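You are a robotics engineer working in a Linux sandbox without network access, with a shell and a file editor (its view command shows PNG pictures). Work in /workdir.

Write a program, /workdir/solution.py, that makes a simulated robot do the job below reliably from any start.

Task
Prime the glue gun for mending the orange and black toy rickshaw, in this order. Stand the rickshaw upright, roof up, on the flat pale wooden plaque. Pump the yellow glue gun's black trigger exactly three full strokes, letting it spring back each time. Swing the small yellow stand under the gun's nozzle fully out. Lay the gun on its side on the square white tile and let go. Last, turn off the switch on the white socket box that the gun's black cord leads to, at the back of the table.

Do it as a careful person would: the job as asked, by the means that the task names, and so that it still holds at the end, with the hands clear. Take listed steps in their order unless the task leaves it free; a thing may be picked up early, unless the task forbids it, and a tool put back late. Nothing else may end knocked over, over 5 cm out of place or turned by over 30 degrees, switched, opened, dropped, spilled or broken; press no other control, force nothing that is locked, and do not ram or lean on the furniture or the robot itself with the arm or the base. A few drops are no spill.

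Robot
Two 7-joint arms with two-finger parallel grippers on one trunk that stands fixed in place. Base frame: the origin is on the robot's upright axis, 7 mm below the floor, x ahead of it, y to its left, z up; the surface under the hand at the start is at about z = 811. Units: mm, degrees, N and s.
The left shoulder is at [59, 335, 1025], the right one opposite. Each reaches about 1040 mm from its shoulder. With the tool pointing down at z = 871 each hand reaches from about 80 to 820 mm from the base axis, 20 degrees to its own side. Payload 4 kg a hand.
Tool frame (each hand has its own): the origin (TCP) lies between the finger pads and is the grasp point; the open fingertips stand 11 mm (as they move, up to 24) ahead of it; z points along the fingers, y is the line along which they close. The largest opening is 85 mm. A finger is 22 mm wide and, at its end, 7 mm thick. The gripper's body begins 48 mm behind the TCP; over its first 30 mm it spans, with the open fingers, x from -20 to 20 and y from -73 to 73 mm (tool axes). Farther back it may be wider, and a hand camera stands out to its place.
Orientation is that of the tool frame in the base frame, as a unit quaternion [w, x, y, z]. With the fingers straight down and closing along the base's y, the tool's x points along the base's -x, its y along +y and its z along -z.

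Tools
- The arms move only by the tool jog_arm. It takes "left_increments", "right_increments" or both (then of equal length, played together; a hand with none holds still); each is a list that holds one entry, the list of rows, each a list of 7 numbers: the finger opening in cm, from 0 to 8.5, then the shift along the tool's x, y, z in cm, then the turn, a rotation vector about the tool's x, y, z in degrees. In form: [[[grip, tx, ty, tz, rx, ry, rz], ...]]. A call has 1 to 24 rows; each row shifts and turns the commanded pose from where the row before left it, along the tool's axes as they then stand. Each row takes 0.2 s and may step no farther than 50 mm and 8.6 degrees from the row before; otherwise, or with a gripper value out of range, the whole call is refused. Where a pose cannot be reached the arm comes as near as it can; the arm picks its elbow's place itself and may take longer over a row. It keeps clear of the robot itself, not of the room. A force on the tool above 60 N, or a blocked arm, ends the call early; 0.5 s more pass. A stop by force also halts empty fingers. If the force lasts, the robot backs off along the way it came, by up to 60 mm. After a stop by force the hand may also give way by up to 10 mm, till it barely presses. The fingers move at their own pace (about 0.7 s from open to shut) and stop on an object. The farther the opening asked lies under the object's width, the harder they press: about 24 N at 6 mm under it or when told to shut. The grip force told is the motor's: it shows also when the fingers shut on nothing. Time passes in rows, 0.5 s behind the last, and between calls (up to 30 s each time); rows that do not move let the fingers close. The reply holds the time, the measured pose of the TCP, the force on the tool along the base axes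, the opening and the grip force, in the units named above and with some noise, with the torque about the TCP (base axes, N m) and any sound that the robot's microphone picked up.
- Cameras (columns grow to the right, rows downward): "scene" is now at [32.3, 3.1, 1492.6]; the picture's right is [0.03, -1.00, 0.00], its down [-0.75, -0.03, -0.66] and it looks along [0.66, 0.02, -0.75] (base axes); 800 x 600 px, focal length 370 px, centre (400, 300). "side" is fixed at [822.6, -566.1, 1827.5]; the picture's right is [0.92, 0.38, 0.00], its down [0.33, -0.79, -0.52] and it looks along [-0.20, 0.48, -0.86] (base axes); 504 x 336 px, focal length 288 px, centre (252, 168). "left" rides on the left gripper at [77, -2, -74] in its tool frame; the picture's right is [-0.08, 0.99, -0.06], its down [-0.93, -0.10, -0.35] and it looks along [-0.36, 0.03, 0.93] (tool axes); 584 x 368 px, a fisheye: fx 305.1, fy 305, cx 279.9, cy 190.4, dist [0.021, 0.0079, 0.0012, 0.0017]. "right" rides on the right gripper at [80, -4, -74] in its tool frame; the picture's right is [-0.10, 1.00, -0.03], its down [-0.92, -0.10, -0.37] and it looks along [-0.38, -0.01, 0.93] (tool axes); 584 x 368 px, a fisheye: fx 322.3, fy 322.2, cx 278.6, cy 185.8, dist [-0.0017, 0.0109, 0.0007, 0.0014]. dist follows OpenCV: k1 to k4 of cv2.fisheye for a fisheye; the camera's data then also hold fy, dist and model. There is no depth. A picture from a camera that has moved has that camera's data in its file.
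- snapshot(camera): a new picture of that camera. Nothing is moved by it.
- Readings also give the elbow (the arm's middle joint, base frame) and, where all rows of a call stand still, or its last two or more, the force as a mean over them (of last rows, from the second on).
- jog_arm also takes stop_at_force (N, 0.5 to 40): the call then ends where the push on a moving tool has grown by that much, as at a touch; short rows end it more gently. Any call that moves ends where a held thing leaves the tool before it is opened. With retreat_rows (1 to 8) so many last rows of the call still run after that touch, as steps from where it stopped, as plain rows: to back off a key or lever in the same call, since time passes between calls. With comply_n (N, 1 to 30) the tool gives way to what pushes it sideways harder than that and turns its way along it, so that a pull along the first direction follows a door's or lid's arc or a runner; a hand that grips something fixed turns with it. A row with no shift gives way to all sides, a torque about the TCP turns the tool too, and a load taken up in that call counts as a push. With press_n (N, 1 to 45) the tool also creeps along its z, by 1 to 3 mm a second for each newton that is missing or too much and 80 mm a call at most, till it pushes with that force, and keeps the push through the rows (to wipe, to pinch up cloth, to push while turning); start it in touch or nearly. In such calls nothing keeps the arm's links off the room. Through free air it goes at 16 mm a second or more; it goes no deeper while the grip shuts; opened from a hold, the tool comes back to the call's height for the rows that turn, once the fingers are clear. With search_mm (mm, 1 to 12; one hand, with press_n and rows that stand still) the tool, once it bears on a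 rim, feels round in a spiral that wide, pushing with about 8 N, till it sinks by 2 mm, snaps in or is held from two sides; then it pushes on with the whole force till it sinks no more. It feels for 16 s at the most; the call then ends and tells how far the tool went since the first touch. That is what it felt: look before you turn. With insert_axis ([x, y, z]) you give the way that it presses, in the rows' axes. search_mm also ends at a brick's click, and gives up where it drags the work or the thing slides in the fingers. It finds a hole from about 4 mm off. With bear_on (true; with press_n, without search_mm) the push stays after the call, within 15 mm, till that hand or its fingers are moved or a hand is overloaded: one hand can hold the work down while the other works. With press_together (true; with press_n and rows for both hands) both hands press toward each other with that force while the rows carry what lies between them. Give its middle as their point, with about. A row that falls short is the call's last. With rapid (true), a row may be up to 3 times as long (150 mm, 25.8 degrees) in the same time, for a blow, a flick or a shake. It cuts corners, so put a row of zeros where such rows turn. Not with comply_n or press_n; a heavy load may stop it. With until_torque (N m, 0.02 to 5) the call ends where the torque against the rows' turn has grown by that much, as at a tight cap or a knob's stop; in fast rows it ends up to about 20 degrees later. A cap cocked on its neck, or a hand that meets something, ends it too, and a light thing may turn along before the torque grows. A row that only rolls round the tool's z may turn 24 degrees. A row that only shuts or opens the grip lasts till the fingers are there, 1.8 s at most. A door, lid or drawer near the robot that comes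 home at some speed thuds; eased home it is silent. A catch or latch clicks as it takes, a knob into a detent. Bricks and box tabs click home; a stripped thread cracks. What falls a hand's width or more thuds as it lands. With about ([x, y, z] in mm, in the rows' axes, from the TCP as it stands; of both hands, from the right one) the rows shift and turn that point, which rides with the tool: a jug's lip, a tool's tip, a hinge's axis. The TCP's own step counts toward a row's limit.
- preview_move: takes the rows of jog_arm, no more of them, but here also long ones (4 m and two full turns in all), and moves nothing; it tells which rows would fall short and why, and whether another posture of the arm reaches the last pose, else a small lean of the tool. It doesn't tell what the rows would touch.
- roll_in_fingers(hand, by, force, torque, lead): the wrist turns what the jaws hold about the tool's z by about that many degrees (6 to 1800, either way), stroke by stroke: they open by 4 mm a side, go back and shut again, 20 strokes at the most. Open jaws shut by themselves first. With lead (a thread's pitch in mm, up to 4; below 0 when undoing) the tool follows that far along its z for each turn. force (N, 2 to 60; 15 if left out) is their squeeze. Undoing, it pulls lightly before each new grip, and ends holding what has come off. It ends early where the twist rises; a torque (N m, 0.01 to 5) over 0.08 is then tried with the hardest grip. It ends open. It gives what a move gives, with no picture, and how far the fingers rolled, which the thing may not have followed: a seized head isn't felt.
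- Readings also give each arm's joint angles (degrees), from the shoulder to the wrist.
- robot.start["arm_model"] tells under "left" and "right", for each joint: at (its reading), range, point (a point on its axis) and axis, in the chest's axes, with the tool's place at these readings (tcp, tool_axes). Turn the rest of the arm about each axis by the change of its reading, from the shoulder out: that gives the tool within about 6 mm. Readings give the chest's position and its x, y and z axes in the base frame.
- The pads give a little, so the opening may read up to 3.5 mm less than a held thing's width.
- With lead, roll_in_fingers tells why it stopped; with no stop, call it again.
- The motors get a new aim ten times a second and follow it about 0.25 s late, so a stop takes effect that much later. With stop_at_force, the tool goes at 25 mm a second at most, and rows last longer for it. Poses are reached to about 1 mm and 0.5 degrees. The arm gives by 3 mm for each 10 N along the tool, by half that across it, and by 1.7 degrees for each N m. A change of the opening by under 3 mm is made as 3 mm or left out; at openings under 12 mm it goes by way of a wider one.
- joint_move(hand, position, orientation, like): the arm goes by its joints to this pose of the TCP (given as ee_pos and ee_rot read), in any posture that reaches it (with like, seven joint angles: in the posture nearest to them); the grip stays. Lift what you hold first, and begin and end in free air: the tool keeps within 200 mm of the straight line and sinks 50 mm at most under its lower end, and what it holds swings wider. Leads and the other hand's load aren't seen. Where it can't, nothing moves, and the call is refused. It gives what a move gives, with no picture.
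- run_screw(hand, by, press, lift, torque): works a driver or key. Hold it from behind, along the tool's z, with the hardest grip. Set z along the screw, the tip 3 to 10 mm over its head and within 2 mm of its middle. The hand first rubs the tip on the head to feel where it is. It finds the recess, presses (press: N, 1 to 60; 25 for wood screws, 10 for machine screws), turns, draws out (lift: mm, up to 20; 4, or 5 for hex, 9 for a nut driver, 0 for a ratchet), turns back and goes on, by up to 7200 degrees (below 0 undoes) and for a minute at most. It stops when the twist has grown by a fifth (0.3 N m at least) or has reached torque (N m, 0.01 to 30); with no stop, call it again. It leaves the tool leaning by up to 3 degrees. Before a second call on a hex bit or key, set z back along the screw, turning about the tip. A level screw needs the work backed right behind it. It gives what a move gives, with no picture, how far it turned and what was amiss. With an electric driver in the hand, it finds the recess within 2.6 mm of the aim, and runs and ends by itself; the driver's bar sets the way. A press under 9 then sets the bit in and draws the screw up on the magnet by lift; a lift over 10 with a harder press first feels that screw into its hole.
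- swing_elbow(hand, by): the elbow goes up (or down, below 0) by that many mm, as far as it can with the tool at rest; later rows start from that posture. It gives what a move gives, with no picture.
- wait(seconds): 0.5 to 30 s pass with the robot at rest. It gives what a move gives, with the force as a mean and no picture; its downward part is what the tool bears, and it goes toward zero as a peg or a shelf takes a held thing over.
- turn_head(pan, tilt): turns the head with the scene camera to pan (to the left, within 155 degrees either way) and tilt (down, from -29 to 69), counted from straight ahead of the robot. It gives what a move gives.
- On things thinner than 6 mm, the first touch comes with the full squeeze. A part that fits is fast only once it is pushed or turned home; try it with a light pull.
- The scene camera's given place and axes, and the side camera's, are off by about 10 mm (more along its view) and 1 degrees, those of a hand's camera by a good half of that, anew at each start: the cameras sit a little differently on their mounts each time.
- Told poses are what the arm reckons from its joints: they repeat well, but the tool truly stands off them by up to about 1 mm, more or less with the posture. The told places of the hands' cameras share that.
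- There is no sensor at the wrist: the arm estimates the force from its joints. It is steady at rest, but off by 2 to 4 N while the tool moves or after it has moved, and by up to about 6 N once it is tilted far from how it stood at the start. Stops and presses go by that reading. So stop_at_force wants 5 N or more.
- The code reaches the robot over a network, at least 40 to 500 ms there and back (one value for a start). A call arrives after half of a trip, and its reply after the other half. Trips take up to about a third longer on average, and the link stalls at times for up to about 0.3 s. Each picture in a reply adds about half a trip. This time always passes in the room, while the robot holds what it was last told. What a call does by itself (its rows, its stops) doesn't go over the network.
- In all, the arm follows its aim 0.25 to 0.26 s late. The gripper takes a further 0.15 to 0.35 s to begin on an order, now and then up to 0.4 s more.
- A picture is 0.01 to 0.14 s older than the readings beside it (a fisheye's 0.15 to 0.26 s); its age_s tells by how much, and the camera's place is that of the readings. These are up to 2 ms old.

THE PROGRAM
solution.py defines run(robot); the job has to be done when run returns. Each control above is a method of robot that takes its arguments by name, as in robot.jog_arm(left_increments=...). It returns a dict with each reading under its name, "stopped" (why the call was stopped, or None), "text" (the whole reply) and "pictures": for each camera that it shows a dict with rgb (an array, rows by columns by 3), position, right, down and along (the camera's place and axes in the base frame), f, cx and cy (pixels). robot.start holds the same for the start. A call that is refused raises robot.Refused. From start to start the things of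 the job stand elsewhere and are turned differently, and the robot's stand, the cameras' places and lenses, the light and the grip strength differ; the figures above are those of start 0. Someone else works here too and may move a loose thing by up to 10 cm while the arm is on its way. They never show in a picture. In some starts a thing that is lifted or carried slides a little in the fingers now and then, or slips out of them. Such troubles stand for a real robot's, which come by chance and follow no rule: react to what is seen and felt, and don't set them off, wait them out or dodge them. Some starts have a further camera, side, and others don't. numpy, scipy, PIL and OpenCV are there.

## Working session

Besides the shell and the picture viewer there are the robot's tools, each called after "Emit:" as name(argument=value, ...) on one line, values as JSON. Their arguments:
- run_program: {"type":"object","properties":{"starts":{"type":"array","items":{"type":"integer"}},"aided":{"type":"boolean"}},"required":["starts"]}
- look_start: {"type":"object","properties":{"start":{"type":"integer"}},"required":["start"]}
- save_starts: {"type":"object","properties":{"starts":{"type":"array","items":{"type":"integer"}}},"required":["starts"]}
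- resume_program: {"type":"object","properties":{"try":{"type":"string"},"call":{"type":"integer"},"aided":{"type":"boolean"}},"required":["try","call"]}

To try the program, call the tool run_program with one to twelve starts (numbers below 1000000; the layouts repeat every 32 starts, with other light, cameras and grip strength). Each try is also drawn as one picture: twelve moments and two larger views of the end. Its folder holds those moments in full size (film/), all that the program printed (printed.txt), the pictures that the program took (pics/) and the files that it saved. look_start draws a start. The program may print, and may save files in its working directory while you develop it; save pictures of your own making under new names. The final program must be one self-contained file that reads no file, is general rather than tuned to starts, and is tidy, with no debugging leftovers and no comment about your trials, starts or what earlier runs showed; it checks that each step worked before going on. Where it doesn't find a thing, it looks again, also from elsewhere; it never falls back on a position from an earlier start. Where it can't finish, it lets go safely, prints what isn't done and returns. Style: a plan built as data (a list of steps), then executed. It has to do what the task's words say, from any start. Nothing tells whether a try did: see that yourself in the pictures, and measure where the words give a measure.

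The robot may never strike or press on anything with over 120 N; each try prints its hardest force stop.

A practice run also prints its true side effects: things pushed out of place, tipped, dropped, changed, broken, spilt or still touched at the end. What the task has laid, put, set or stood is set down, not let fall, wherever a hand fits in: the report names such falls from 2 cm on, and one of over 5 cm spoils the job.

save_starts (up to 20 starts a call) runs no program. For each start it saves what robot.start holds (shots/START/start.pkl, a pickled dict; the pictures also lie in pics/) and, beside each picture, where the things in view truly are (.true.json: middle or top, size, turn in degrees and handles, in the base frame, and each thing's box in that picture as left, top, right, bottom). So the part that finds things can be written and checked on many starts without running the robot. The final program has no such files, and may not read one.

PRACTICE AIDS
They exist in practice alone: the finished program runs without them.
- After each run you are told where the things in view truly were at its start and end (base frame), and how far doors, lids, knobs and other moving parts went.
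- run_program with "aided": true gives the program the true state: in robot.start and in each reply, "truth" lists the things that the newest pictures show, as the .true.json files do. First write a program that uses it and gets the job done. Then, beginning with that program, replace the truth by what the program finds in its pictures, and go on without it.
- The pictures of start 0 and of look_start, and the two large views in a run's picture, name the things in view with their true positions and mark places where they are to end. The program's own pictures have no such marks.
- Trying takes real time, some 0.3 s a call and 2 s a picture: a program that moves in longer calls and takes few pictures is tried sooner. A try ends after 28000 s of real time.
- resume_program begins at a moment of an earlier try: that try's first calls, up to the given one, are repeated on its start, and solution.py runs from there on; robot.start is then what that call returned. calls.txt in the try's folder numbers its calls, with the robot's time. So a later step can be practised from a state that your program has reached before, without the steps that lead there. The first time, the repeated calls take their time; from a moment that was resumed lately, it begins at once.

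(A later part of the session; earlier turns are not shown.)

View /workdir/runs/055_start3205/film.png

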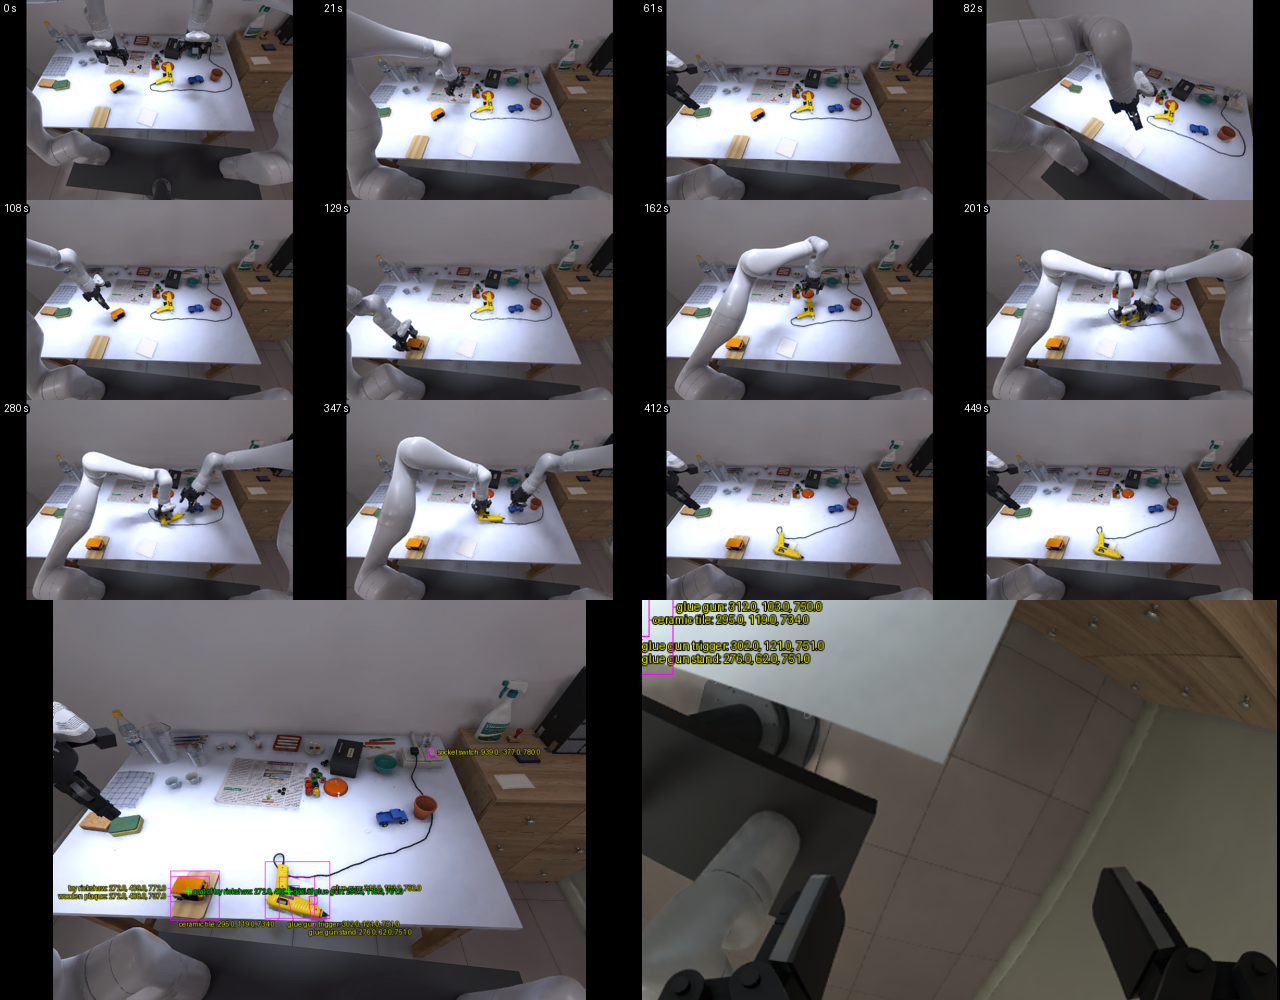

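Emit:
run_program(starts=[4000,4008,4016,4017,4018,4019,4022,4023,4025,4028,4029,4030])

```text
start 4000: the program ran to its end; ended at 264 s after 149 calls; force stops 0; side effects: none; picture: runs/056_start4000/film.png
truly, at the start (base frame, mm): toy rickshaw middle [488.0, 342.0, 843.0], turned -59.0 degrees; wooden plaque middle [352.0, 324.0, 817.0], turned 94.0 degrees; glue gun trigger middle [606.0, 36.0, 833.0], slid to -0.0 (shut 0.0, open 15.0); glue gun stand middle [689.0, 42.0, 843.0], turned to 0.0 degrees (shut 0.0, open 80.0); glue gun middle [620.0, 55.0, 834.0], turned 14.0 degrees; ceramic tile middle [315.0, -137.0, 815.0], turned -40.0 degrees; socket switch middle [973.0, -398.0, 864.0], turned to 10.0 degrees (shut -10.0, open 10.0); toy wheel middle [448.0, 360.0, 820.0], turned -69.0 degrees; red paint jar middle [684.0, 137.0, 831.0], turned -112.0 degrees; yellow paint jar middle [679.0, 104.0, 831.0], turned -144.0 degrees; toy wheel middle [670.0, 249.0, 814.0], turned -84.0 degrees; rear axle middle [583.0, -174.0, 824.0], turned to 0.0 degrees (shut 0.0, open 360.0); toy truck middle [595.0, -209.0, 838.0], turned -72.0 degrees; blue paint jar middle [713.0, 113.0, 831.0], turned -154.0 degrees; toy wheel middle [681.0, 268.0, 814.0], turned -59.0 degrees; orange paint jar middle [719.0, 147.0, 831.0], turned -119.0 degrees
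truly, at the end (base frame, mm): toy rickshaw middle [352.0, 325.0, 856.0], turned -87.0 degrees; wooden plaque middle [352.0, 324.0, 817.0], turned 94.0 degrees; glue gun trigger middle [320.0, -126.0, 832.0], slid to -0.0 (shut 0.0, open 15.0); glue gun stand middle [286.0, -188.0, 832.0], turned to 80.0 degrees (shut 0.0, open 80.0); glue gun middle [330.0, -147.0, 831.0], turned -105.0 degrees; ceramic tile middle [314.0, -137.0, 815.0], turned -41.0 degrees; socket switch middle [971.0, -398.0, 864.0], turned to -10.0 degrees (shut -10.0, open 10.0); toy wheel middle [324.0, 359.0, 833.0], turned -98.0 degrees; sponge middle [462.0, 675.0, 828.0]
truly, parts that move: glue gun trigger slides from 0 (shut) to 15 (open) mm: -0 at the start, -0 to 14.8 on the way, -0 at the end; glue gun stand turns from 0 (shut) to 80 (open) degrees: 0 at the start, 0 to 80 on the way, 80 at the end; socket switch turns from -10 (shut) to 10 (open) degrees: 10 at the start, -10 to 10 on the way, -10 at the end; rear axle turns from 0 (shut) to 360 (open) degrees: 0 at the start, 0 to 0 on the way, 0 at the end; front axle turns from 0 (shut) to 360 (open) degrees: 0 at the start, 0 to 0 on the way, 0 at the end; spray bottle trigger turns from 0 (shut) to 20 (open) degrees: -0 at the start, -0 to -0 on the way, -0 at the end
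All steps done.

start 4008: the program ran to its end; ended at 313 s after 168 calls; force stops 0; side effects: none; picture: runs/056_start4008/film.png
truly, at the start (base frame, mm): toy rickshaw middle [927.0, 282.0, 775.0], turned 173.0 degrees; wooden plaque middle [696.0, 343.0, 752.0], turned -4.0 degrees; glue gun trigger middle [848.0, -1.0, 766.0], slid to -0.0 (shut 0.0, open 14.0); glue gun stand middle [907.0, -51.0, 775.0], turned to 0.0 degrees (shut 0.0, open 80.0); glue gun middle [870.0, 2.0, 767.0], turned -31.0 degrees; ceramic tile middle [527.0, 53.0, 749.0], turned 116.0 degrees; socket switch middle [806.0, -524.0, 795.0], turned to 10.0 degrees (shut -10.0, open 10.0); clay pot middle [616.0, -275.0, 779.0], turned -129.0 degrees; glue gun cord middle [651.0, -163.0, 752.0]; front axle middle [667.0, -183.0, 758.0], turned to 0.0 degrees (shut 0.0, open 360.0); toy truck middle [682.0, -154.0, 770.0], turned -117.0 degrees; rear axle middle [697.0, -123.0, 758.0], turned to 0.0 degrees (shut 0.0, open 360.0)
truly, at the end (base frame, mm): toy rickshaw middle [698.0, 343.0, 787.0], turned 176.0 degrees; wooden plaque middle [696.0, 343.0, 752.0], turned -4.0 degrees; glue gun trigger middle [535.0, 57.0, 766.0], slid to -0.0 (shut 0.0, open 14.0); glue gun stand middle [471.0, 40.0, 766.0], turned to 80.0 degrees (shut 0.0, open 80.0); glue gun middle [526.0, 37.0, 765.0], turned -151.0 degrees; ceramic tile middle [527.0, 55.0, 749.0], turned 114.0 degrees; socket switch middle [805.0, -523.0, 795.0], turned to -10.0 degrees (shut -10.0, open 10.0); gift card middle [503.0, -622.0, 806.0], its own corners [[507.0, -550.0, 805.0], [437.0, -651.0, 805.0], [498.0, -694.0, 805.0], [568.0, -591.0, 805.0]], 100% lying open
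truly, parts that move: glue gun trigger slides from 0 (shut) to 14 (open) mm: -0 at the start, -0 to 13.7 on the way, -0 at the end; glue gun stand turns from 0 (shut) to 80 (open) degrees: 0 at the start, 0 to 80 on the way, 80 at the end; socket switch turns from -10 (shut) to 10 (open) degrees: 10 at the start, -10 to 10 on the way, -10 at the end; front axle turns from 0 (shut) to 360 (open) degrees: 0 at the start, 0 to 0 on the way, 0 at the end; rear axle turns from 0 (shut) to 360 (open) degrees: 0 at the start, 0 to 0 on the way, 0 at the end; spray bottle trigger turns from 0 (shut) to 20 (open) degrees: -0 at the start, -0 to -0 on the way, -0 at the end
All steps done.

start 4016: the program ran to its end; ended at 406 s after 198 calls; force stops 0; side effects: none; picture: runs/056_start4016/film.png
truly, at the start (base frame, mm): toy rickshaw middle [511.0, 406.0, 734.0], turned 179.0 degrees; wooden plaque middle [328.0, 460.0, 712.0], turned 123.0 degrees; glue gun trigger middle [578.0, 126.0, 725.0], slid to -0.0 (shut 0.0, open 13.0); glue gun stand middle [652.0, 127.0, 734.0], turned to 0.0 degrees (shut 0.0, open 80.0); glue gun middle [592.0, 142.0, 727.0], turned 10.0 degrees; ceramic tile middle [339.0, 17.0, 709.0], turned 102.0 degrees; socket switch middle [876.0, -278.0, 753.0], turned to 10.0 degrees (shut -10.0, open 10.0); toy truck middle [554.0, -89.0, 729.0], turned -76.0 degrees; front axle middle [562.0, -118.0, 717.0], turned to 0.0 degrees (shut 0.0, open 360.0); rear axle middle [546.0, -57.0, 717.0], turned to 0.0 degrees (shut 0.0, open 360.0); glue gun cord middle [565.0, -126.0, 712.0]; clay pot middle [583.0, -217.0, 738.0], turned -88.0 degrees; toy wheel middle [658.0, 326.0, 709.0], turned -63.0 degrees; toy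 wheel middle [648.0, 311.0, 709.0], turned -88.0 degrees; toy wheel middle [670.0, 311.0, 709.0], turned -38.0 degrees; newspaper middle [707.0, 399.0, 707.0], its own corners [[594.0, 555.0, 728.0], [574.0, 240.0, 712.0], [830.0, 232.0, 706.0], [840.0, 558.0, 710.0]], 100% lying open
truly, at the end (base frame, mm): toy rickshaw middle [325.0, 458.0, 745.0], turned -178.0 degrees; wooden plaque middle [328.0, 460.0, 712.0], turned 123.0 degrees; glue gun trigger middle [343.0, 25.0, 725.0], slid to -0.0 (shut 0.0, open 13.0); glue gun stand middle [307.0, -27.0, 725.0], turned to 80.0 degrees (shut 0.0, open 80.0); glue gun middle [350.0, 5.0, 724.0], turned -110.0 degrees; ceramic tile middle [336.0, 18.0, 709.0], turned 103.0 degrees; socket switch middle [875.0, -278.0, 753.0], turned to -10.0 degrees (shut -10.0, open 10.0)
truly, parts that move: glue gun trigger slides from 0 (shut) to 13 (open) mm: -0 at the start, -0 to 13.1 on the way, -0 at the end; glue gun stand turns from 0 (shut) to 80 (open) degrees: 0 at the start, 0 to 80 on the way, 80 at the end; socket switch turns from -10 (shut) to 10 (open) degrees: 10 at the start, -10 to 10 on the way, -10 at the end; front axle turns from 0 (shut) to 360 (open) degrees: 0 at the start, 0 to 0 on the way, 0 at the end; rear axle turns from 0 (shut) to 360 (open) degrees: 0 at the start, 0 to 0 on the way, 0 at the end; steel box lid turns from 0 (shut) to 105 (open) degrees: -0 at the start, -0 to -0 on the way, -0 at the end; spray bottle trigger turns from 0 (shut) to 20 (open) degrees: -0 at the start, -0 to -0 on the way, -0 at the end
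All steps done.

start 4017: the program ran to its end; ended at 319 s after 168 calls; force stops 0; side effects: none; picture: runs/056_start4017/film.png
truly, at the start (base frame, mm): toy rickshaw middle [589.0, 467.0, 737.0], turned 36.0 degrees; wooden plaque middle [438.0, 436.0, 715.0], turned -7.0 degrees; glue gun trigger middle [641.0, 46.0, 728.0], slid to -0.0 (shut 0.0, open 13.0); glue gun stand middle [714.0, 43.0, 737.0], turned to 0.0 degrees (shut 0.0, open 80.0); glue gun middle [655.0, 61.0, 730.0], turned 7.0 degrees; ceramic tile middle [425.0, 148.0, 712.0], turned -29.0 degrees; socket switch middle [921.0, -369.0, 756.0], turned to 10.0 degrees (shut -10.0, open 10.0); toy truck middle [608.0, -168.0, 732.0], turned -78.0 degrees; glue gun cord middle [591.0, -195.0, 715.0]; rear axle middle [601.0, -136.0, 720.0], turned to 0.0 degrees (shut 0.0, open 360.0); front axle middle [614.0, -198.0, 720.0], turned to 0.0 degrees (shut 0.0, open 360.0); clay pot middle [631.0, -297.0, 741.0], turned -90.0 degrees; toy wheel middle [577.0, 431.0, 717.0], turned 27.0 degrees; toy wheel middle [729.0, 242.0, 712.0], turned -65.0 degrees; toy wheel middle [718.0, 227.0, 712.0], turned -90.0 degrees; newspaper middle [780.0, 312.0, 710.0], its own corners [[673.0, 473.0, 731.0], [642.0, 159.0, 715.0], [897.0, 141.0, 709.0], [919.0, 466.0, 713.0]], 100% lying open
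truly, at the end (base frame, mm): toy rickshaw middle [439.0, 435.0, 748.0], turned -8.0 degrees; wooden plaque middle [439.0, 437.0, 715.0], turned -7.0 degrees; glue gun trigger middle [431.0, 154.0, 731.0], slid to -0.0 (shut 0.0, open 13.0); glue gun stand middle [396.0, 102.0, 730.0], turned to 80.0 degrees (shut 0.0, open 80.0); glue gun middle [438.0, 135.0, 731.0], turned -109.0 degrees; ceramic tile middle [427.0, 152.0, 712.0], turned -28.0 degrees; socket switch middle [920.0, -369.0, 756.0], turned to -10.0 degrees (shut -10.0, open 10.0); toy wheel middle [405.0, 417.0, 728.0], turned -26.0 degrees
truly, parts that move: glue gun trigger slides from 0 (shut) to 13 (open) mm: -0 at the start, -0 to 13.1 on the way, -0 at the end; glue gun stand turns from 0 (shut) to 80 (open) degrees: 0 at the start, 0 to 80 on the way, 80 at the end; socket switch turns from -10 (shut) to 10 (open) degrees: 10 at the start, -10 to 10 on the way, -10 at the end; rear axle turns from 0 (shut) to 360 (open) degrees: 0 at the start, 0 to 0.2 on the way, 0.2 at the end; front axle turns from 0 (shut) to 360 (open) degrees: 0 at the start, -0.1 to 0 on the way, -0.1 at the end; spray bottle trigger turns from 0 (shut) to 20 (open) degrees: -0 at the start, -0 to -0 on the way, -0 at the end
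All steps done.

start 4018: the program ran to its end; ended at 417 s after 194 calls; force stops 0; side effects: none; picture: runs/056_start4018/film.png
truly, at the start (base frame, mm): toy rickshaw middle [563.0, 577.0, 830.0], turned -180.0 degrees; wooden plaque middle [327.0, 486.0, 804.0], turned -68.0 degrees; glue gun trigger middle [665.0, 51.0, 820.0], slid to -0.0 (shut 0.0, open 15.0); glue gun stand middle [748.0, 43.0, 830.0], turned to 0.0 degrees (shut 0.0, open 80.0); glue gun middle [682.0, 67.0, 821.0], turned 4.0 degrees; ceramic tile middle [398.0, 206.0, 802.0], turned 83.0 degrees; socket switch middle [953.0, -440.0, 852.0], turned to 10.0 degrees (shut -10.0, open 10.0); rear axle middle [607.0, -152.0, 811.0], turned to 0.0 degrees (shut 0.0, open 360.0); toy truck middle [612.0, -189.0, 825.0], turned -81.0 degrees; front axle middle [617.0, -223.0, 811.0], turned to 0.0 degrees (shut 0.0, open 360.0); glue gun cord middle [610.0, -225.0, 805.0]
truly, at the end (base frame, mm): toy rickshaw middle [328.0, 489.0, 843.0], turned 110.0 degrees; wooden plaque middle [327.0, 486.0, 804.0], turned -68.0 degrees; glue gun trigger middle [404.0, 219.0, 820.0], slid to -0.0 (shut 0.0, open 15.0); glue gun stand middle [369.0, 157.0, 820.0], turned to 80.0 degrees (shut 0.0, open 80.0); glue gun middle [414.0, 197.0, 819.0], turned -105.0 degrees; ceramic tile middle [393.0, 212.0, 802.0], turned 81.0 degrees; socket switch middle [952.0, -440.0, 852.0], turned to -10.0 degrees (shut -10.0, open 10.0); toy wheel middle [363.0, 465.0, 820.0], turned 86.0 degrees
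truly, parts that move: glue gun trigger slides from 0 (shut) to 15 (open) mm: -0 at the start, -0 to 14.8 on the way, -0 at the end; glue gun stand turns from 0 (shut) to 80 (open) degrees: 0 at the start, 0 to 80 on the way, 80 at the end; socket switch turns from -10 (shut) to 10 (open) degrees: 10 at the start, -10 to 10 on the way, -10 at the end; rear axle turns from 0 (shut) to 360 (open) degrees: 0 at the start, 0 to 0 on the way, 0 at the end; front axle turns from 0 (shut) to 360 (open) degrees: 0 at the start, 0 to 0 on the way, 0 at the end; spray bottle trigger turns from 0 (shut) to 20 (open) degrees: -0 at the start, -0 to -0 on the way, -0 at the end
All steps done.

start 4019: the program ran to its end; ended at 304 s after 169 calls; force stops 0; side effects: none; picture: runs/056_start4019/film.png
truly, at the start (base frame, mm): toy rickshaw middle [505.0, 366.0, 806.0], turned 137.0 degrees; wooden plaque middle [366.0, 356.0, 782.0], turned 78.0 degrees; glue gun trigger middle [658.0, 161.0, 796.0], slid to -0.0 (shut 0.0, open 14.0); glue gun stand middle [739.0, 155.0, 806.0], turned to 0.0 degrees (shut 0.0, open 80.0); glue gun middle [675.0, 177.0, 798.0], turned 5.0 degrees; ceramic tile middle [376.0, 189.0, 779.0], turned 43.0 degrees; socket switch middle [947.0, -309.0, 827.0], turned to 10.0 degrees (shut -10.0, open 10.0); toy truck middle [612.0, -73.0, 801.0], turned -80.0 degrees; rear axle middle [606.0, -37.0, 788.0], turned to 0.0 degrees (shut 0.0, open 360.0); front axle middle [617.0, -106.0, 788.0], turned to 0.0 degrees (shut 0.0, open 360.0); glue gun cord middle [615.0, -113.0, 782.0]; clay pot middle [631.0, -216.0, 811.0], turned -92.0 degrees
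truly, at the end (base frame, mm): toy rickshaw middle [365.0, 359.0, 819.0], turned 76.0 degrees; wooden plaque middle [366.0, 356.0, 782.0], turned 78.0 degrees; glue gun trigger middle [381.0, 194.0, 799.0], slid to -0.0 (shut 0.0, open 14.0); glue gun stand middle [339.0, 140.0, 798.0], turned to 80.0 degrees (shut 0.0, open 80.0); glue gun middle [388.0, 172.0, 799.0], turned -113.0 degrees; ceramic tile middle [376.0, 193.0, 779.0], turned 43.0 degrees; socket switch middle [946.0, -309.0, 827.0], turned to -10.0 degrees (shut -10.0, open 10.0); toy wheel middle [380.0, 320.0, 797.0], turned 47.0 degrees
truly, parts that move: glue gun trigger slides from 0 (shut) to 14 (open) mm: -0 at the start, -0 to 14.4 on the way, -0 at the end; glue gun stand turns from 0 (shut) to 80 (open) degrees: 0 at the start, 0 to 80 on the way, 80 at the end; socket switch turns from -10 (shut) to 10 (open) degrees: 10 at the start, -10 to 10 on the way, -10 at the end; rear axle turns from 0 (shut) to 360 (open) degrees: 0 at the start, 0 to 0 on the way, 0 at the end; front axle turns from 0 (shut) to 360 (open) degrees: 0 at the start, 0 to 0 on the way, 0 at the end; spray bottle trigger turns from 0 (shut) to 20 (open) degrees: -0 at the start, -0 to -0 on the way, -0 at the end
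All steps done.

start 4022: the program ran to its end; ended at 354 s after 178 calls; force stops 0; side effects: none; picture: runs/056_start4022/film.png
truly, at the start (base frame, mm): toy rickshaw middle [511.0, 508.0, 723.0], turned 94.0 degrees; wooden plaque middle [539.0, 329.0, 700.0], turned 107.0 degrees; glue gun trigger middle [625.0, 78.0, 714.0], slid to -0.0 (shut 0.0, open 13.0); glue gun stand middle [698.0, 80.0, 723.0], turned to 0.0 degrees (shut 0.0, open 80.0); glue gun middle [638.0, 94.0, 715.0], turned 11.0 degrees; ceramic tile middle [328.0, 40.0, 698.0], turned -150.0 degrees; socket switch middle [927.0, -318.0, 742.0], turned to 10.0 degrees (shut -10.0, open 10.0); toy wheel middle [691.0, 262.0, 698.0], turned -87.0 degrees; toy wheel middle [701.0, 278.0, 698.0], turned -61.0 degrees; toy truck middle [604.0, -136.0, 718.0], turned -75.0 degrees; rear axle middle [596.0, -105.0, 706.0], turned to 0.0 degrees (shut 0.0, open 360.0); toy wheel middle [712.0, 262.0, 698.0], turned -37.0 degrees; front axle middle [612.0, -165.0, 706.0], turned to 0.0 degrees (shut 0.0, open 360.0); glue gun cord middle [602.0, -169.0, 701.0]; red paint jar middle [698.0, 163.0, 712.0], turned -115.0 degrees; newspaper middle [747.0, 351.0, 695.0], its own corners [[631.0, 504.0, 716.0], [619.0, 190.0, 701.0], [873.0, 188.0, 695.0], [876.0, 511.0, 699.0]], 100% lying open
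truly, at the end (base frame, mm): toy rickshaw middle [540.0, 329.0, 734.0], turned 108.0 degrees; wooden plaque middle [539.0, 329.0, 700.0], turned 107.0 degrees; glue gun trigger middle [332.0, 48.0, 714.0], slid to -0.0 (shut 0.0, open 13.0); glue gun stand middle [298.0, -4.0, 714.0], turned to 80.0 degrees (shut 0.0, open 80.0); glue gun middle [340.0, 29.0, 713.0], turned -109.0 degrees; ceramic tile middle [327.0, 42.0, 698.0], turned -150.0 degrees; socket switch middle [926.0, -318.0, 742.0], turned to -10.0 degrees (shut -10.0, open 10.0)
truly, parts that move: glue gun trigger slides from 0 (shut) to 13 (open) mm: -0 at the start, -0 to 13 on the way, -0 at the end; glue gun stand turns from 0 (shut) to 80 (open) degrees: 0 at the start, 0 to 80 on the way, 80 at the end; socket switch turns from -10 (shut) to 10 (open) degrees: 10 at the start, -10 to 10 on the way, -10 at the end; rear axle turns from 0 (shut) to 360 (open) degrees: 0 at the start, 0 to 0 on the way, 0 at the end; front axle turns from 0 (shut) to 360 (open) degrees: 0 at the start, 0 to 0 on the way, 0 at the end; spray bottle trigger turns from 0 (shut) to 20 (open) degrees: -0 at the start, -0 to -0 on the way, -0 at the end
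swing the stand fully out: the left hand stopped on its way: stopped in row 3 (left hand): the held thing left the tool; the commanded pose is now the measured one
lay the glue gun on the tile: the left hand stopped on its way: stopped in row 8 (left hand): the held thing left the tool; the commanded pose is now the measured one
All steps done.

start 4023: the program ran to its end; ended at 287 s after 147 calls; force stops 0; side effects: none; picture: runs/056_start4023/film.png
truly, at the start (base frame, mm): toy rickshaw middle [524.0, 193.0, 766.0], turned -113.0 degrees; wooden plaque middle [335.0, 399.0, 743.0], turned -134.0 degrees; glue gun trigger middle [624.0, 12.0, 757.0], slid to -0.0 (shut 0.0, open 13.0); glue gun stand middle [700.0, 15.0, 766.0], turned to 0.0 degrees (shut 0.0, open 80.0); glue gun middle [638.0, 29.0, 758.0], turned 11.0 degrees; ceramic tile middle [372.0, -109.0, 740.0], turned -146.0 degrees; socket switch middle [940.0, -397.0, 785.0], turned to 10.0 degrees (shut -10.0, open 10.0); toy truck middle [604.0, -210.0, 761.0], turned -74.0 degrees; rear axle middle [595.0, -178.0, 748.0], turned to 0.0 degrees (shut 0.0, open 360.0); front axle middle [613.0, -240.0, 748.0], turned to 0.0 degrees (shut 0.0, open 360.0); toy wheel middle [691.0, 204.0, 740.0], turned -86.0 degrees; toy wheel middle [701.0, 220.0, 740.0], turned -61.0 degrees; glue gun cord middle [632.0, -253.0, 743.0]; toy wheel middle [713.0, 204.0, 740.0], turned -36.0 degrees; clay pot middle [637.0, -342.0, 770.0], turned -86.0 degrees; red paint jar middle [699.0, 101.0, 755.0], turned -114.0 degrees
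truly, at the end (base frame, mm): toy rickshaw middle [336.0, 400.0, 777.0], turned -119.0 degrees; wooden plaque middle [335.0, 399.0, 743.0], turned -134.0 degrees; glue gun trigger middle [378.0, -102.0, 756.0], slid to -0.0 (shut 0.0, open 13.0); glue gun stand middle [345.0, -157.0, 756.0], turned to 80.0 degrees (shut 0.0, open 80.0); glue gun middle [386.0, -122.0, 755.0], turned -107.0 degrees; ceramic tile middle [372.0, -109.0, 740.0], turned -146.0 degrees; socket switch middle [939.0, -397.0, 785.0], turned to -10.0 degrees (shut -10.0, open 10.0); sponge middle [425.0, 648.0, 752.0]
truly, parts that move: glue gun trigger slides from 0 (shut) to 13 (open) mm: -0 at the start, -0 to 13.5 on the way, -0 at the end; glue gun stand turns from 0 (shut) to 80 (open) degrees: 0 at the start, 0 to 80 on the way, 80 at the end; socket switch turns from -10 (shut) to 10 (open) degrees: 10 at the start, -10 to 10 on the way, -10 at the end; rear axle turns from 0 (shut) to 360 (open) degrees: 0 at the start, 0 to 0 on the way, 0 at the end; front axle turns from 0 (shut) to 360 (open) degrees: 0 at the start, 0 to 0 on the way, 0 at the end; spray bottle trigger turns from 0 (shut) to 20 (open) degrees: -0 at the start, -0 to -0 on the way, -0 at the end
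All steps done.

start 4025: the program ran to its end; ended at 339 s after 146 calls; force stops 0; side effects: none; picture: runs/056_start4025/film.png
truly, at the start (base frame, mm): toy rickshaw middle [508.0, 512.0, 841.0], turned 163.0 degrees; wooden plaque middle [280.0, 249.0, 815.0], turned 149.0 degrees; glue gun trigger middle [625.0, 25.0, 831.0], slid to -0.0 (shut 0.0, open 15.0); glue gun stand middle [709.0, 14.0, 841.0], turned to 0.0 degrees (shut 0.0, open 80.0); glue gun middle [644.0, 41.0, 833.0], turned 1.0 degrees; ceramic tile middle [282.0, 56.0, 813.0], turned -67.0 degrees; socket switch middle [894.0, -484.0, 863.0], turned to 10.0 degrees (shut -10.0, open 10.0); rear axle middle [557.0, -177.0, 822.0], turned to 0.0 degrees (shut 0.0, open 360.0); toy truck middle [561.0, -215.0, 836.0], turned -84.0 degrees; glue gun cord middle [545.0, -248.0, 816.0]; front axle middle [565.0, -250.0, 822.0], turned to 0.0 degrees (shut 0.0, open 360.0); clay pot middle [572.0, -365.0, 846.0], turned -96.0 degrees; clay saucer middle [730.0, -11.0, 816.0], turned -96.0 degrees; yellow paint jar middle [713.0, 76.0, 829.0], turned -156.0 degrees
truly, at the end (base frame, mm): toy rickshaw middle [278.0, 253.0, 854.0], turned 147.0 degrees; wooden plaque middle [280.0, 249.0, 815.0], turned 149.0 degrees; glue gun trigger middle [287.0, 64.0, 831.0], slid to -0.0 (shut 0.0, open 15.0); glue gun stand middle [248.0, 3.0, 831.0], turned to 80.0 degrees (shut 0.0, open 80.0); glue gun middle [296.0, 41.0, 830.0], turned -109.0 degrees; ceramic tile middle [281.0, 57.0, 813.0], turned -67.0 degrees; socket switch middle [893.0, -484.0, 863.0], turned to -10.0 degrees (shut -10.0, open 10.0); toy wheel middle [322.0, 255.0, 831.0], turned 128.0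 degrees; clay pot middle [572.0, -365.0, 846.0], turned -96.0 degrees; glue gun cord middle [504.0, -219.0, 818.0]
truly, parts that move: glue gun trigger slides from 0 (shut) to 15 (open) mm: -0 at the start, -0 to 15 on the way, -0 at the end; glue gun stand turns from 0 (shut) to 80 (open) degrees: 0 at the start, 0 to 80 on the way, 80 at the end; socket switch turns from -10 (shut) to 10 (open) degrees: 10 at the start, -10 to 10 on the way, -10 at the end; rear axle turns from 0 (shut) to 360 (open) degrees: 0 at the start, 0 to 0 on the way, 0 at the end; front axle turns from 0 (shut) to 360 (open) degrees: 0 at the start, 0 to 0 on the way, 0 at the end; spray bottle trigger turns from 0 (shut) to 20 (open) degrees: -0 at the start, -0 to -0 on the way, -0 at the end
All steps done.

start 4028: the program ran to its end; ended at 272 s after 151 calls; force stops 0; side effects: none; picture: runs/056_start4028/film.png
truly, at the start (base frame, mm): toy rickshaw middle [511.0, 584.0, 852.0], turned -165.0 degrees; wooden plaque middle [305.0, 200.0, 826.0], turned -110.0 degrees; glue gun trigger middle [617.0, 96.0, 841.0], slid to -0.0 (shut 0.0, open 15.0); glue gun stand middle [702.0, 95.0, 852.0], turned to 0.0 degrees (shut 0.0, open 80.0); glue gun middle [633.0, 113.0, 843.0], turned 8.0 degrees; ceramic tile middle [253.0, -134.0, 823.0], turned -132.0 degrees; socket switch middle [947.0, -376.0, 874.0], turned to 10.0 degrees (shut -10.0, open 10.0); toy truck middle [583.0, -151.0, 846.0], turned -77.0 degrees; rear axle middle [575.0, -114.0, 832.0], turned to 0.0 degrees (shut 0.0, open 360.0); front axle middle [591.0, -185.0, 832.0], turned to 0.0 degrees (shut 0.0, open 360.0); glue gun cord middle [578.0, -189.0, 826.0]; clay pot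 middle [613.0, -299.0, 856.0], turned -89.0 degrees; yellow paint jar middle [697.0, 157.0, 840.0], turned -149.0 degrees; red paint jar middle [705.0, 191.0, 840.0], turned -117.0 degrees; toy wheel middle [702.0, 305.0, 823.0], turned -89.0 degrees; blue paint jar middle [732.0, 164.0, 840.0], turned -159.0 degrees
truly, at the end (base frame, mm): toy rickshaw middle [304.0, 198.0, 865.0], turned -111.0 degrees; wooden plaque middle [305.0, 200.0, 826.0], turned -110.0 degrees; glue gun trigger middle [261.0, -121.0, 841.0], slid to -0.0 (shut 0.0, open 15.0); glue gun stand middle [228.0, -185.0, 841.0], turned to 80.0 degrees (shut 0.0, open 80.0); glue gun middle [272.0, -142.0, 839.0], turned -103.0 degrees; ceramic tile middle [251.0, -134.0, 823.0], turned -133.0 degrees; socket switch middle [946.0, -376.0, 874.0], turned to -10.0 degrees (shut -10.0, open 10.0); toy wheel middle [294.0, 241.0, 842.0], turned -138.0 degrees; glue gun cord middle [513.0, -228.0, 827.0]; clay pot middle [613.0, -299.0, 856.0], turned -89.0 degrees
truly, parts that move: glue gun trigger slides from 0 (shut) to 15 (open) mm: -0 at the start, -0 to 15 on the way, -0 at the end; glue gun stand turns from 0 (shut) to 80 (open) degrees: 0 at the start, 0 to 80 on the way, 80 at the end; socket switch turns from -10 (shut) to 10 (open) degrees: 10 at the start, -10 to 10 on the way, -10 at the end; rear axle turns from 0 (shut) to 360 (open) degrees: 0 at the start, 0 to 0 on the way, 0 at the end; front axle turns from 0 (shut) to 360 (open) degrees: 0 at the start, 0 to 0 on the way, 0 at the end; spray bottle trigger turns from 0 (shut) to 20 (open) degrees: -0 at the start, -0 to -0 on the way, -0 at the end
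All steps done.

start 4029: the program ran to its end; ended at 357 s after 187 calls; force stops 0; side effects: none; picture: runs/056_start4029/film.png
truly, at the start (base frame, mm): toy rickshaw middle [563.0, 272.0, 765.0], turned 1.0 degrees; wooden plaque middle [406.0, 427.0, 742.0], turned -40.0 degrees; glue gun trigger middle [650.0, 41.0, 756.0], slid to -0.0 (shut 0.0, open 13.0); glue gun stand middle [725.0, 30.0, 765.0], turned to 0.0 degrees (shut 0.0, open 80.0); glue gun middle [667.0, 55.0, 758.0], turned 0.0 degrees; ceramic tile middle [422.0, 140.0, 740.0], turned -168.0 degrees; socket switch middle [884.0, -417.0, 785.0], turned to 10.0 degrees (shut -10.0, open 10.0); toy wheel middle [531.0, 249.0, 745.0], turned -9.0 degrees; toy truck middle [590.0, -173.0, 761.0], turned -85.0 degrees; rear axle middle [587.0, -139.0, 748.0], turned to 0.0 degrees (shut 0.0, open 360.0); front axle middle [593.0, -204.0, 748.0], turned to 0.0 degrees (shut 0.0, open 360.0); glue gun cord middle [595.0, -209.0, 743.0]; clay pot middle [598.0, -307.0, 770.0], turned -97.0 degrees; toy wheel middle [752.0, 216.0, 739.0], turned -97.0 degrees; red paint jar middle [741.0, 115.0, 755.0], turned -125.0 degrees; yellow paint jar middle [729.0, 86.0, 755.0], turned -157.0 degrees
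truly, at the end (base frame, mm): toy rickshaw middle [407.0, 428.0, 777.0], turned -41.0 degrees; wooden plaque middle [406.0, 427.0, 742.0], turned -40.0 degrees; glue gun trigger middle [431.0, 152.0, 756.0], slid to -0.0 (shut 0.0, open 13.0); glue gun stand middle [395.0, 99.0, 756.0], turned to 80.0 degrees (shut 0.0, open 80.0); glue gun middle [438.0, 132.0, 755.0], turned -110.0 degrees; ceramic tile middle [423.0, 144.0, 740.0], turned -168.0 degrees; socket switch middle [883.0, -417.0, 785.0], turned to -10.0 degrees (shut -10.0, open 10.0); toy wheel middle [368.0, 432.0, 756.0], turned -68.0 degrees
truly, parts that move: glue gun trigger slides from 0 (shut) to 13 (open) mm: -0 at the start, -0 to 13.4 on the way, -0 at the end; glue gun stand turns from 0 (shut) to 80 (open) degrees: 0 at the start, 0 to 80 on the way, 80 at the end; socket switch turns from -10 (shut) to 10 (open) degrees: 10 at the start, -10 to 10 on the way, -10 at the end; rear axle turns from 0 (shut) to 360 (open) degrees: 0 at the start, 0 to 0 on the way, 0 at the end; front axle turns from 0 (shut) to 360 (open) degrees: 0 at the start, 0 to 0 on the way, 0 at the end; spray bottle trigger turns from 0 (shut) to 20 (open) degrees: -0 at the start, -0 to -0 on the way, -0 at the end; steel box lid turns from 0 (shut) to 105 (open) degrees: -0 at the start, -0 to -0 on the way, -0 at the end
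All steps done.

start 4030: the program ran to its end; ended at 316 s after 154 calls; force stops 0; side effects: none; picture: runs/056_start4030/film.png
truly, at the start (base frame, mm): toy rickshaw middle [505.0, 144.0, 831.0], turned 22.0 degrees; wooden plaque middle [275.0, 461.0, 805.0], turned -159.0 degrees; glue gun trigger middle [606.0, -55.0, 821.0], slid to -0.0 (shut 0.0, open 15.0); glue gun stand middle [688.0, -61.0, 830.0], turned to 0.0 degrees (shut 0.0, open 80.0); glue gun middle [623.0, -39.0, 822.0], turned 5.0 degrees; ceramic tile middle [261.0, -25.0, 803.0], turned -34.0 degrees; socket switch middle [900.0, -533.0, 852.0], turned to 10.0 degrees (shut -10.0, open 10.0); toy wheel middle [482.0, 108.0, 808.0], turned 3.0 degrees; rear axle middle [553.0, -257.0, 812.0], turned to 0.0 degrees (shut 0.0, open 360.0); toy truck middle [559.0, -293.0, 825.0], turned -80.0 degrees; toy wheel middle [701.0, 144.0, 802.0], turned -92.0 degrees; red paint jar middle [698.0, 32.0, 819.0], turned -120.0 degrees; front axle middle [565.0, -327.0, 812.0], turned to 0.0 degrees (shut 0.0, open 360.0); yellow paint jar middle [688.0, 0.0, 819.0], turned -152.0 degrees; toy wheel middle [714.0, 160.0, 802.0], turned -67.0 degrees; glue gun cord middle [576.0, -335.0, 806.0]
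truly, at the end (base frame, mm): toy rickshaw middle [274.0, 461.0, 843.0], turned -9.0 degrees; wooden plaque middle [275.0, 461.0, 805.0], turned -159.0 degrees; glue gun trigger middle [270.0, -19.0, 820.0], slid to -0.0 (shut 0.0, open 15.0); glue gun stand middle [233.0, -79.0, 820.0], turned to 80.0 degrees (shut 0.0, open 80.0); glue gun middle [279.0, -41.0, 819.0], turned -107.0 degrees; ceramic tile middle [253.0, -27.0, 803.0], turned -33.0 degrees; socket switch middle [899.0, -533.0, 852.0], turned to -10.0 degrees (shut -10.0, open 10.0); toy wheel middle [235.0, 442.0, 821.0], turned -29.0 degrees; clay pot middle [579.0, -439.0, 835.0], turned -92.0 degrees; sponge middle [484.0, 656.0, 816.0]; glue gun cord middle [504.0, -273.0, 807.0]; front axle middle [565.0, -327.0, 812.0], turned to 0.0 degrees (shut 0.0, open 360.0); toy truck middle [559.0, -293.0, 825.0], turned -80.0 degrees
truly, parts that move: glue gun trigger slides from 0 (shut) to 15 (open) mm: -0 at the start, -0 to 14.6 on the way, -0 at the end; glue gun stand turns from 0 (shut) to 80 (open) degrees: 0 at the start, 0 to 80 on the way, 80 at the end; socket switch turns from -10 (shut) to 10 (open) degrees: 10 at the start, -10 to 10 on the way, -10 at the end; rear axle turns from 0 (shut) to 360 (open) degrees: 0 at the start, 0 to 0 on the way, 0 at the end; front axle turns from 0 (shut) to 360 (open) degrees: 0 at the start, 0 to 0 on the way, 0 at the end; spray bottle trigger turns from 0 (shut) to 20 (open) degrees: -0 at the start, -0 to -0 on the way, -0 at the end
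All steps done.
```

```bash
cd /workdir && cmp solution.py /tmp/solution_055.py && echo same; grep -nE "note|DEV|truth|FIXED" solution.py; python3 -m py_compile solution.py && echo compiles; wc -l solution.py; grep -c wait runs/056_*/calls.txt; grep -nE "open\(|imread|imwrite|np\.load|pickle" solution.py; for f in runs/055_*/printed.txt runs/056_*/printed.txt; do echo "== $f"; cat $f | tail -n 5; done
```

```text
same
compiles
1502 solution.py
runs/056_start4000/calls.txt:3
runs/056_start4008/calls.txt:3
runs/056_start4016/calls.txt:3
runs/056_start4017/calls.txt:3
runs/056_start4018/calls.txt:3
runs/056_start4019/calls.txt:3
runs/056_start4022/calls.txt:3
runs/056_start4023/calls.txt:3
runs/056_start4025/calls.txt:3
runs/056_start4028/calls.txt:3
runs/056_start4029/calls.txt:3
runs/056_start4030/calls.txt:3
== runs/055_start3203/printed.txt
All steps done.
== runs/055_start3205/printed.txt
All steps done.
== runs/055_start3206/printed.txt
All steps done.
== runs/055_start3207/printed.txt
All steps done.
== runs/055_start3209/printed.txt
All steps done.
== runs/055_start3210/printed.txt
All steps done.
== runs/055_start3211/printed.txt
All steps done.
== runs/055_start3212/printed.txt
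All steps done.
== runs/055_start3214/printed.txt
All steps done.
== runs/055_start3215/printed.txt
All steps done.
== runs/055_start3221/printed.txt
All steps done.
== runs/055_start3226/printed.txt
All steps done.
== runs/056_start4000/printed.txt
All steps done.
== runs/056_start4008/printed.txt
All steps done.
== runs/056_start4016/printed.txt
All steps done.
== runs/056_start4017/printed.txt
All steps done.
== runs/056_start4018/printed.txt
All steps done.
== runs/056_start4019/printed.txt
All steps done.
== runs/056_start4022/printed.txt
swing the stand fully out: the left hand stopped on its way: stopped in row 3 (left hand): the held thing left the tool; the commanded pose is now the measured one
lay the glue gun on the tile: the left hand stopped on its way: stopped in row 8 (left hand): the held thing left the tool; the commanded pose is now the measured one
All steps done.
== runs/056_start4023/printed.txt
All steps done.
== runs/056_start4025/printed.txt
All steps done.
== runs/056_start4028/printed.txt
All steps done.
== runs/056_start4029/printed.txt
All steps done.
== runs/056_start4030/printed.txt
All steps done.
```

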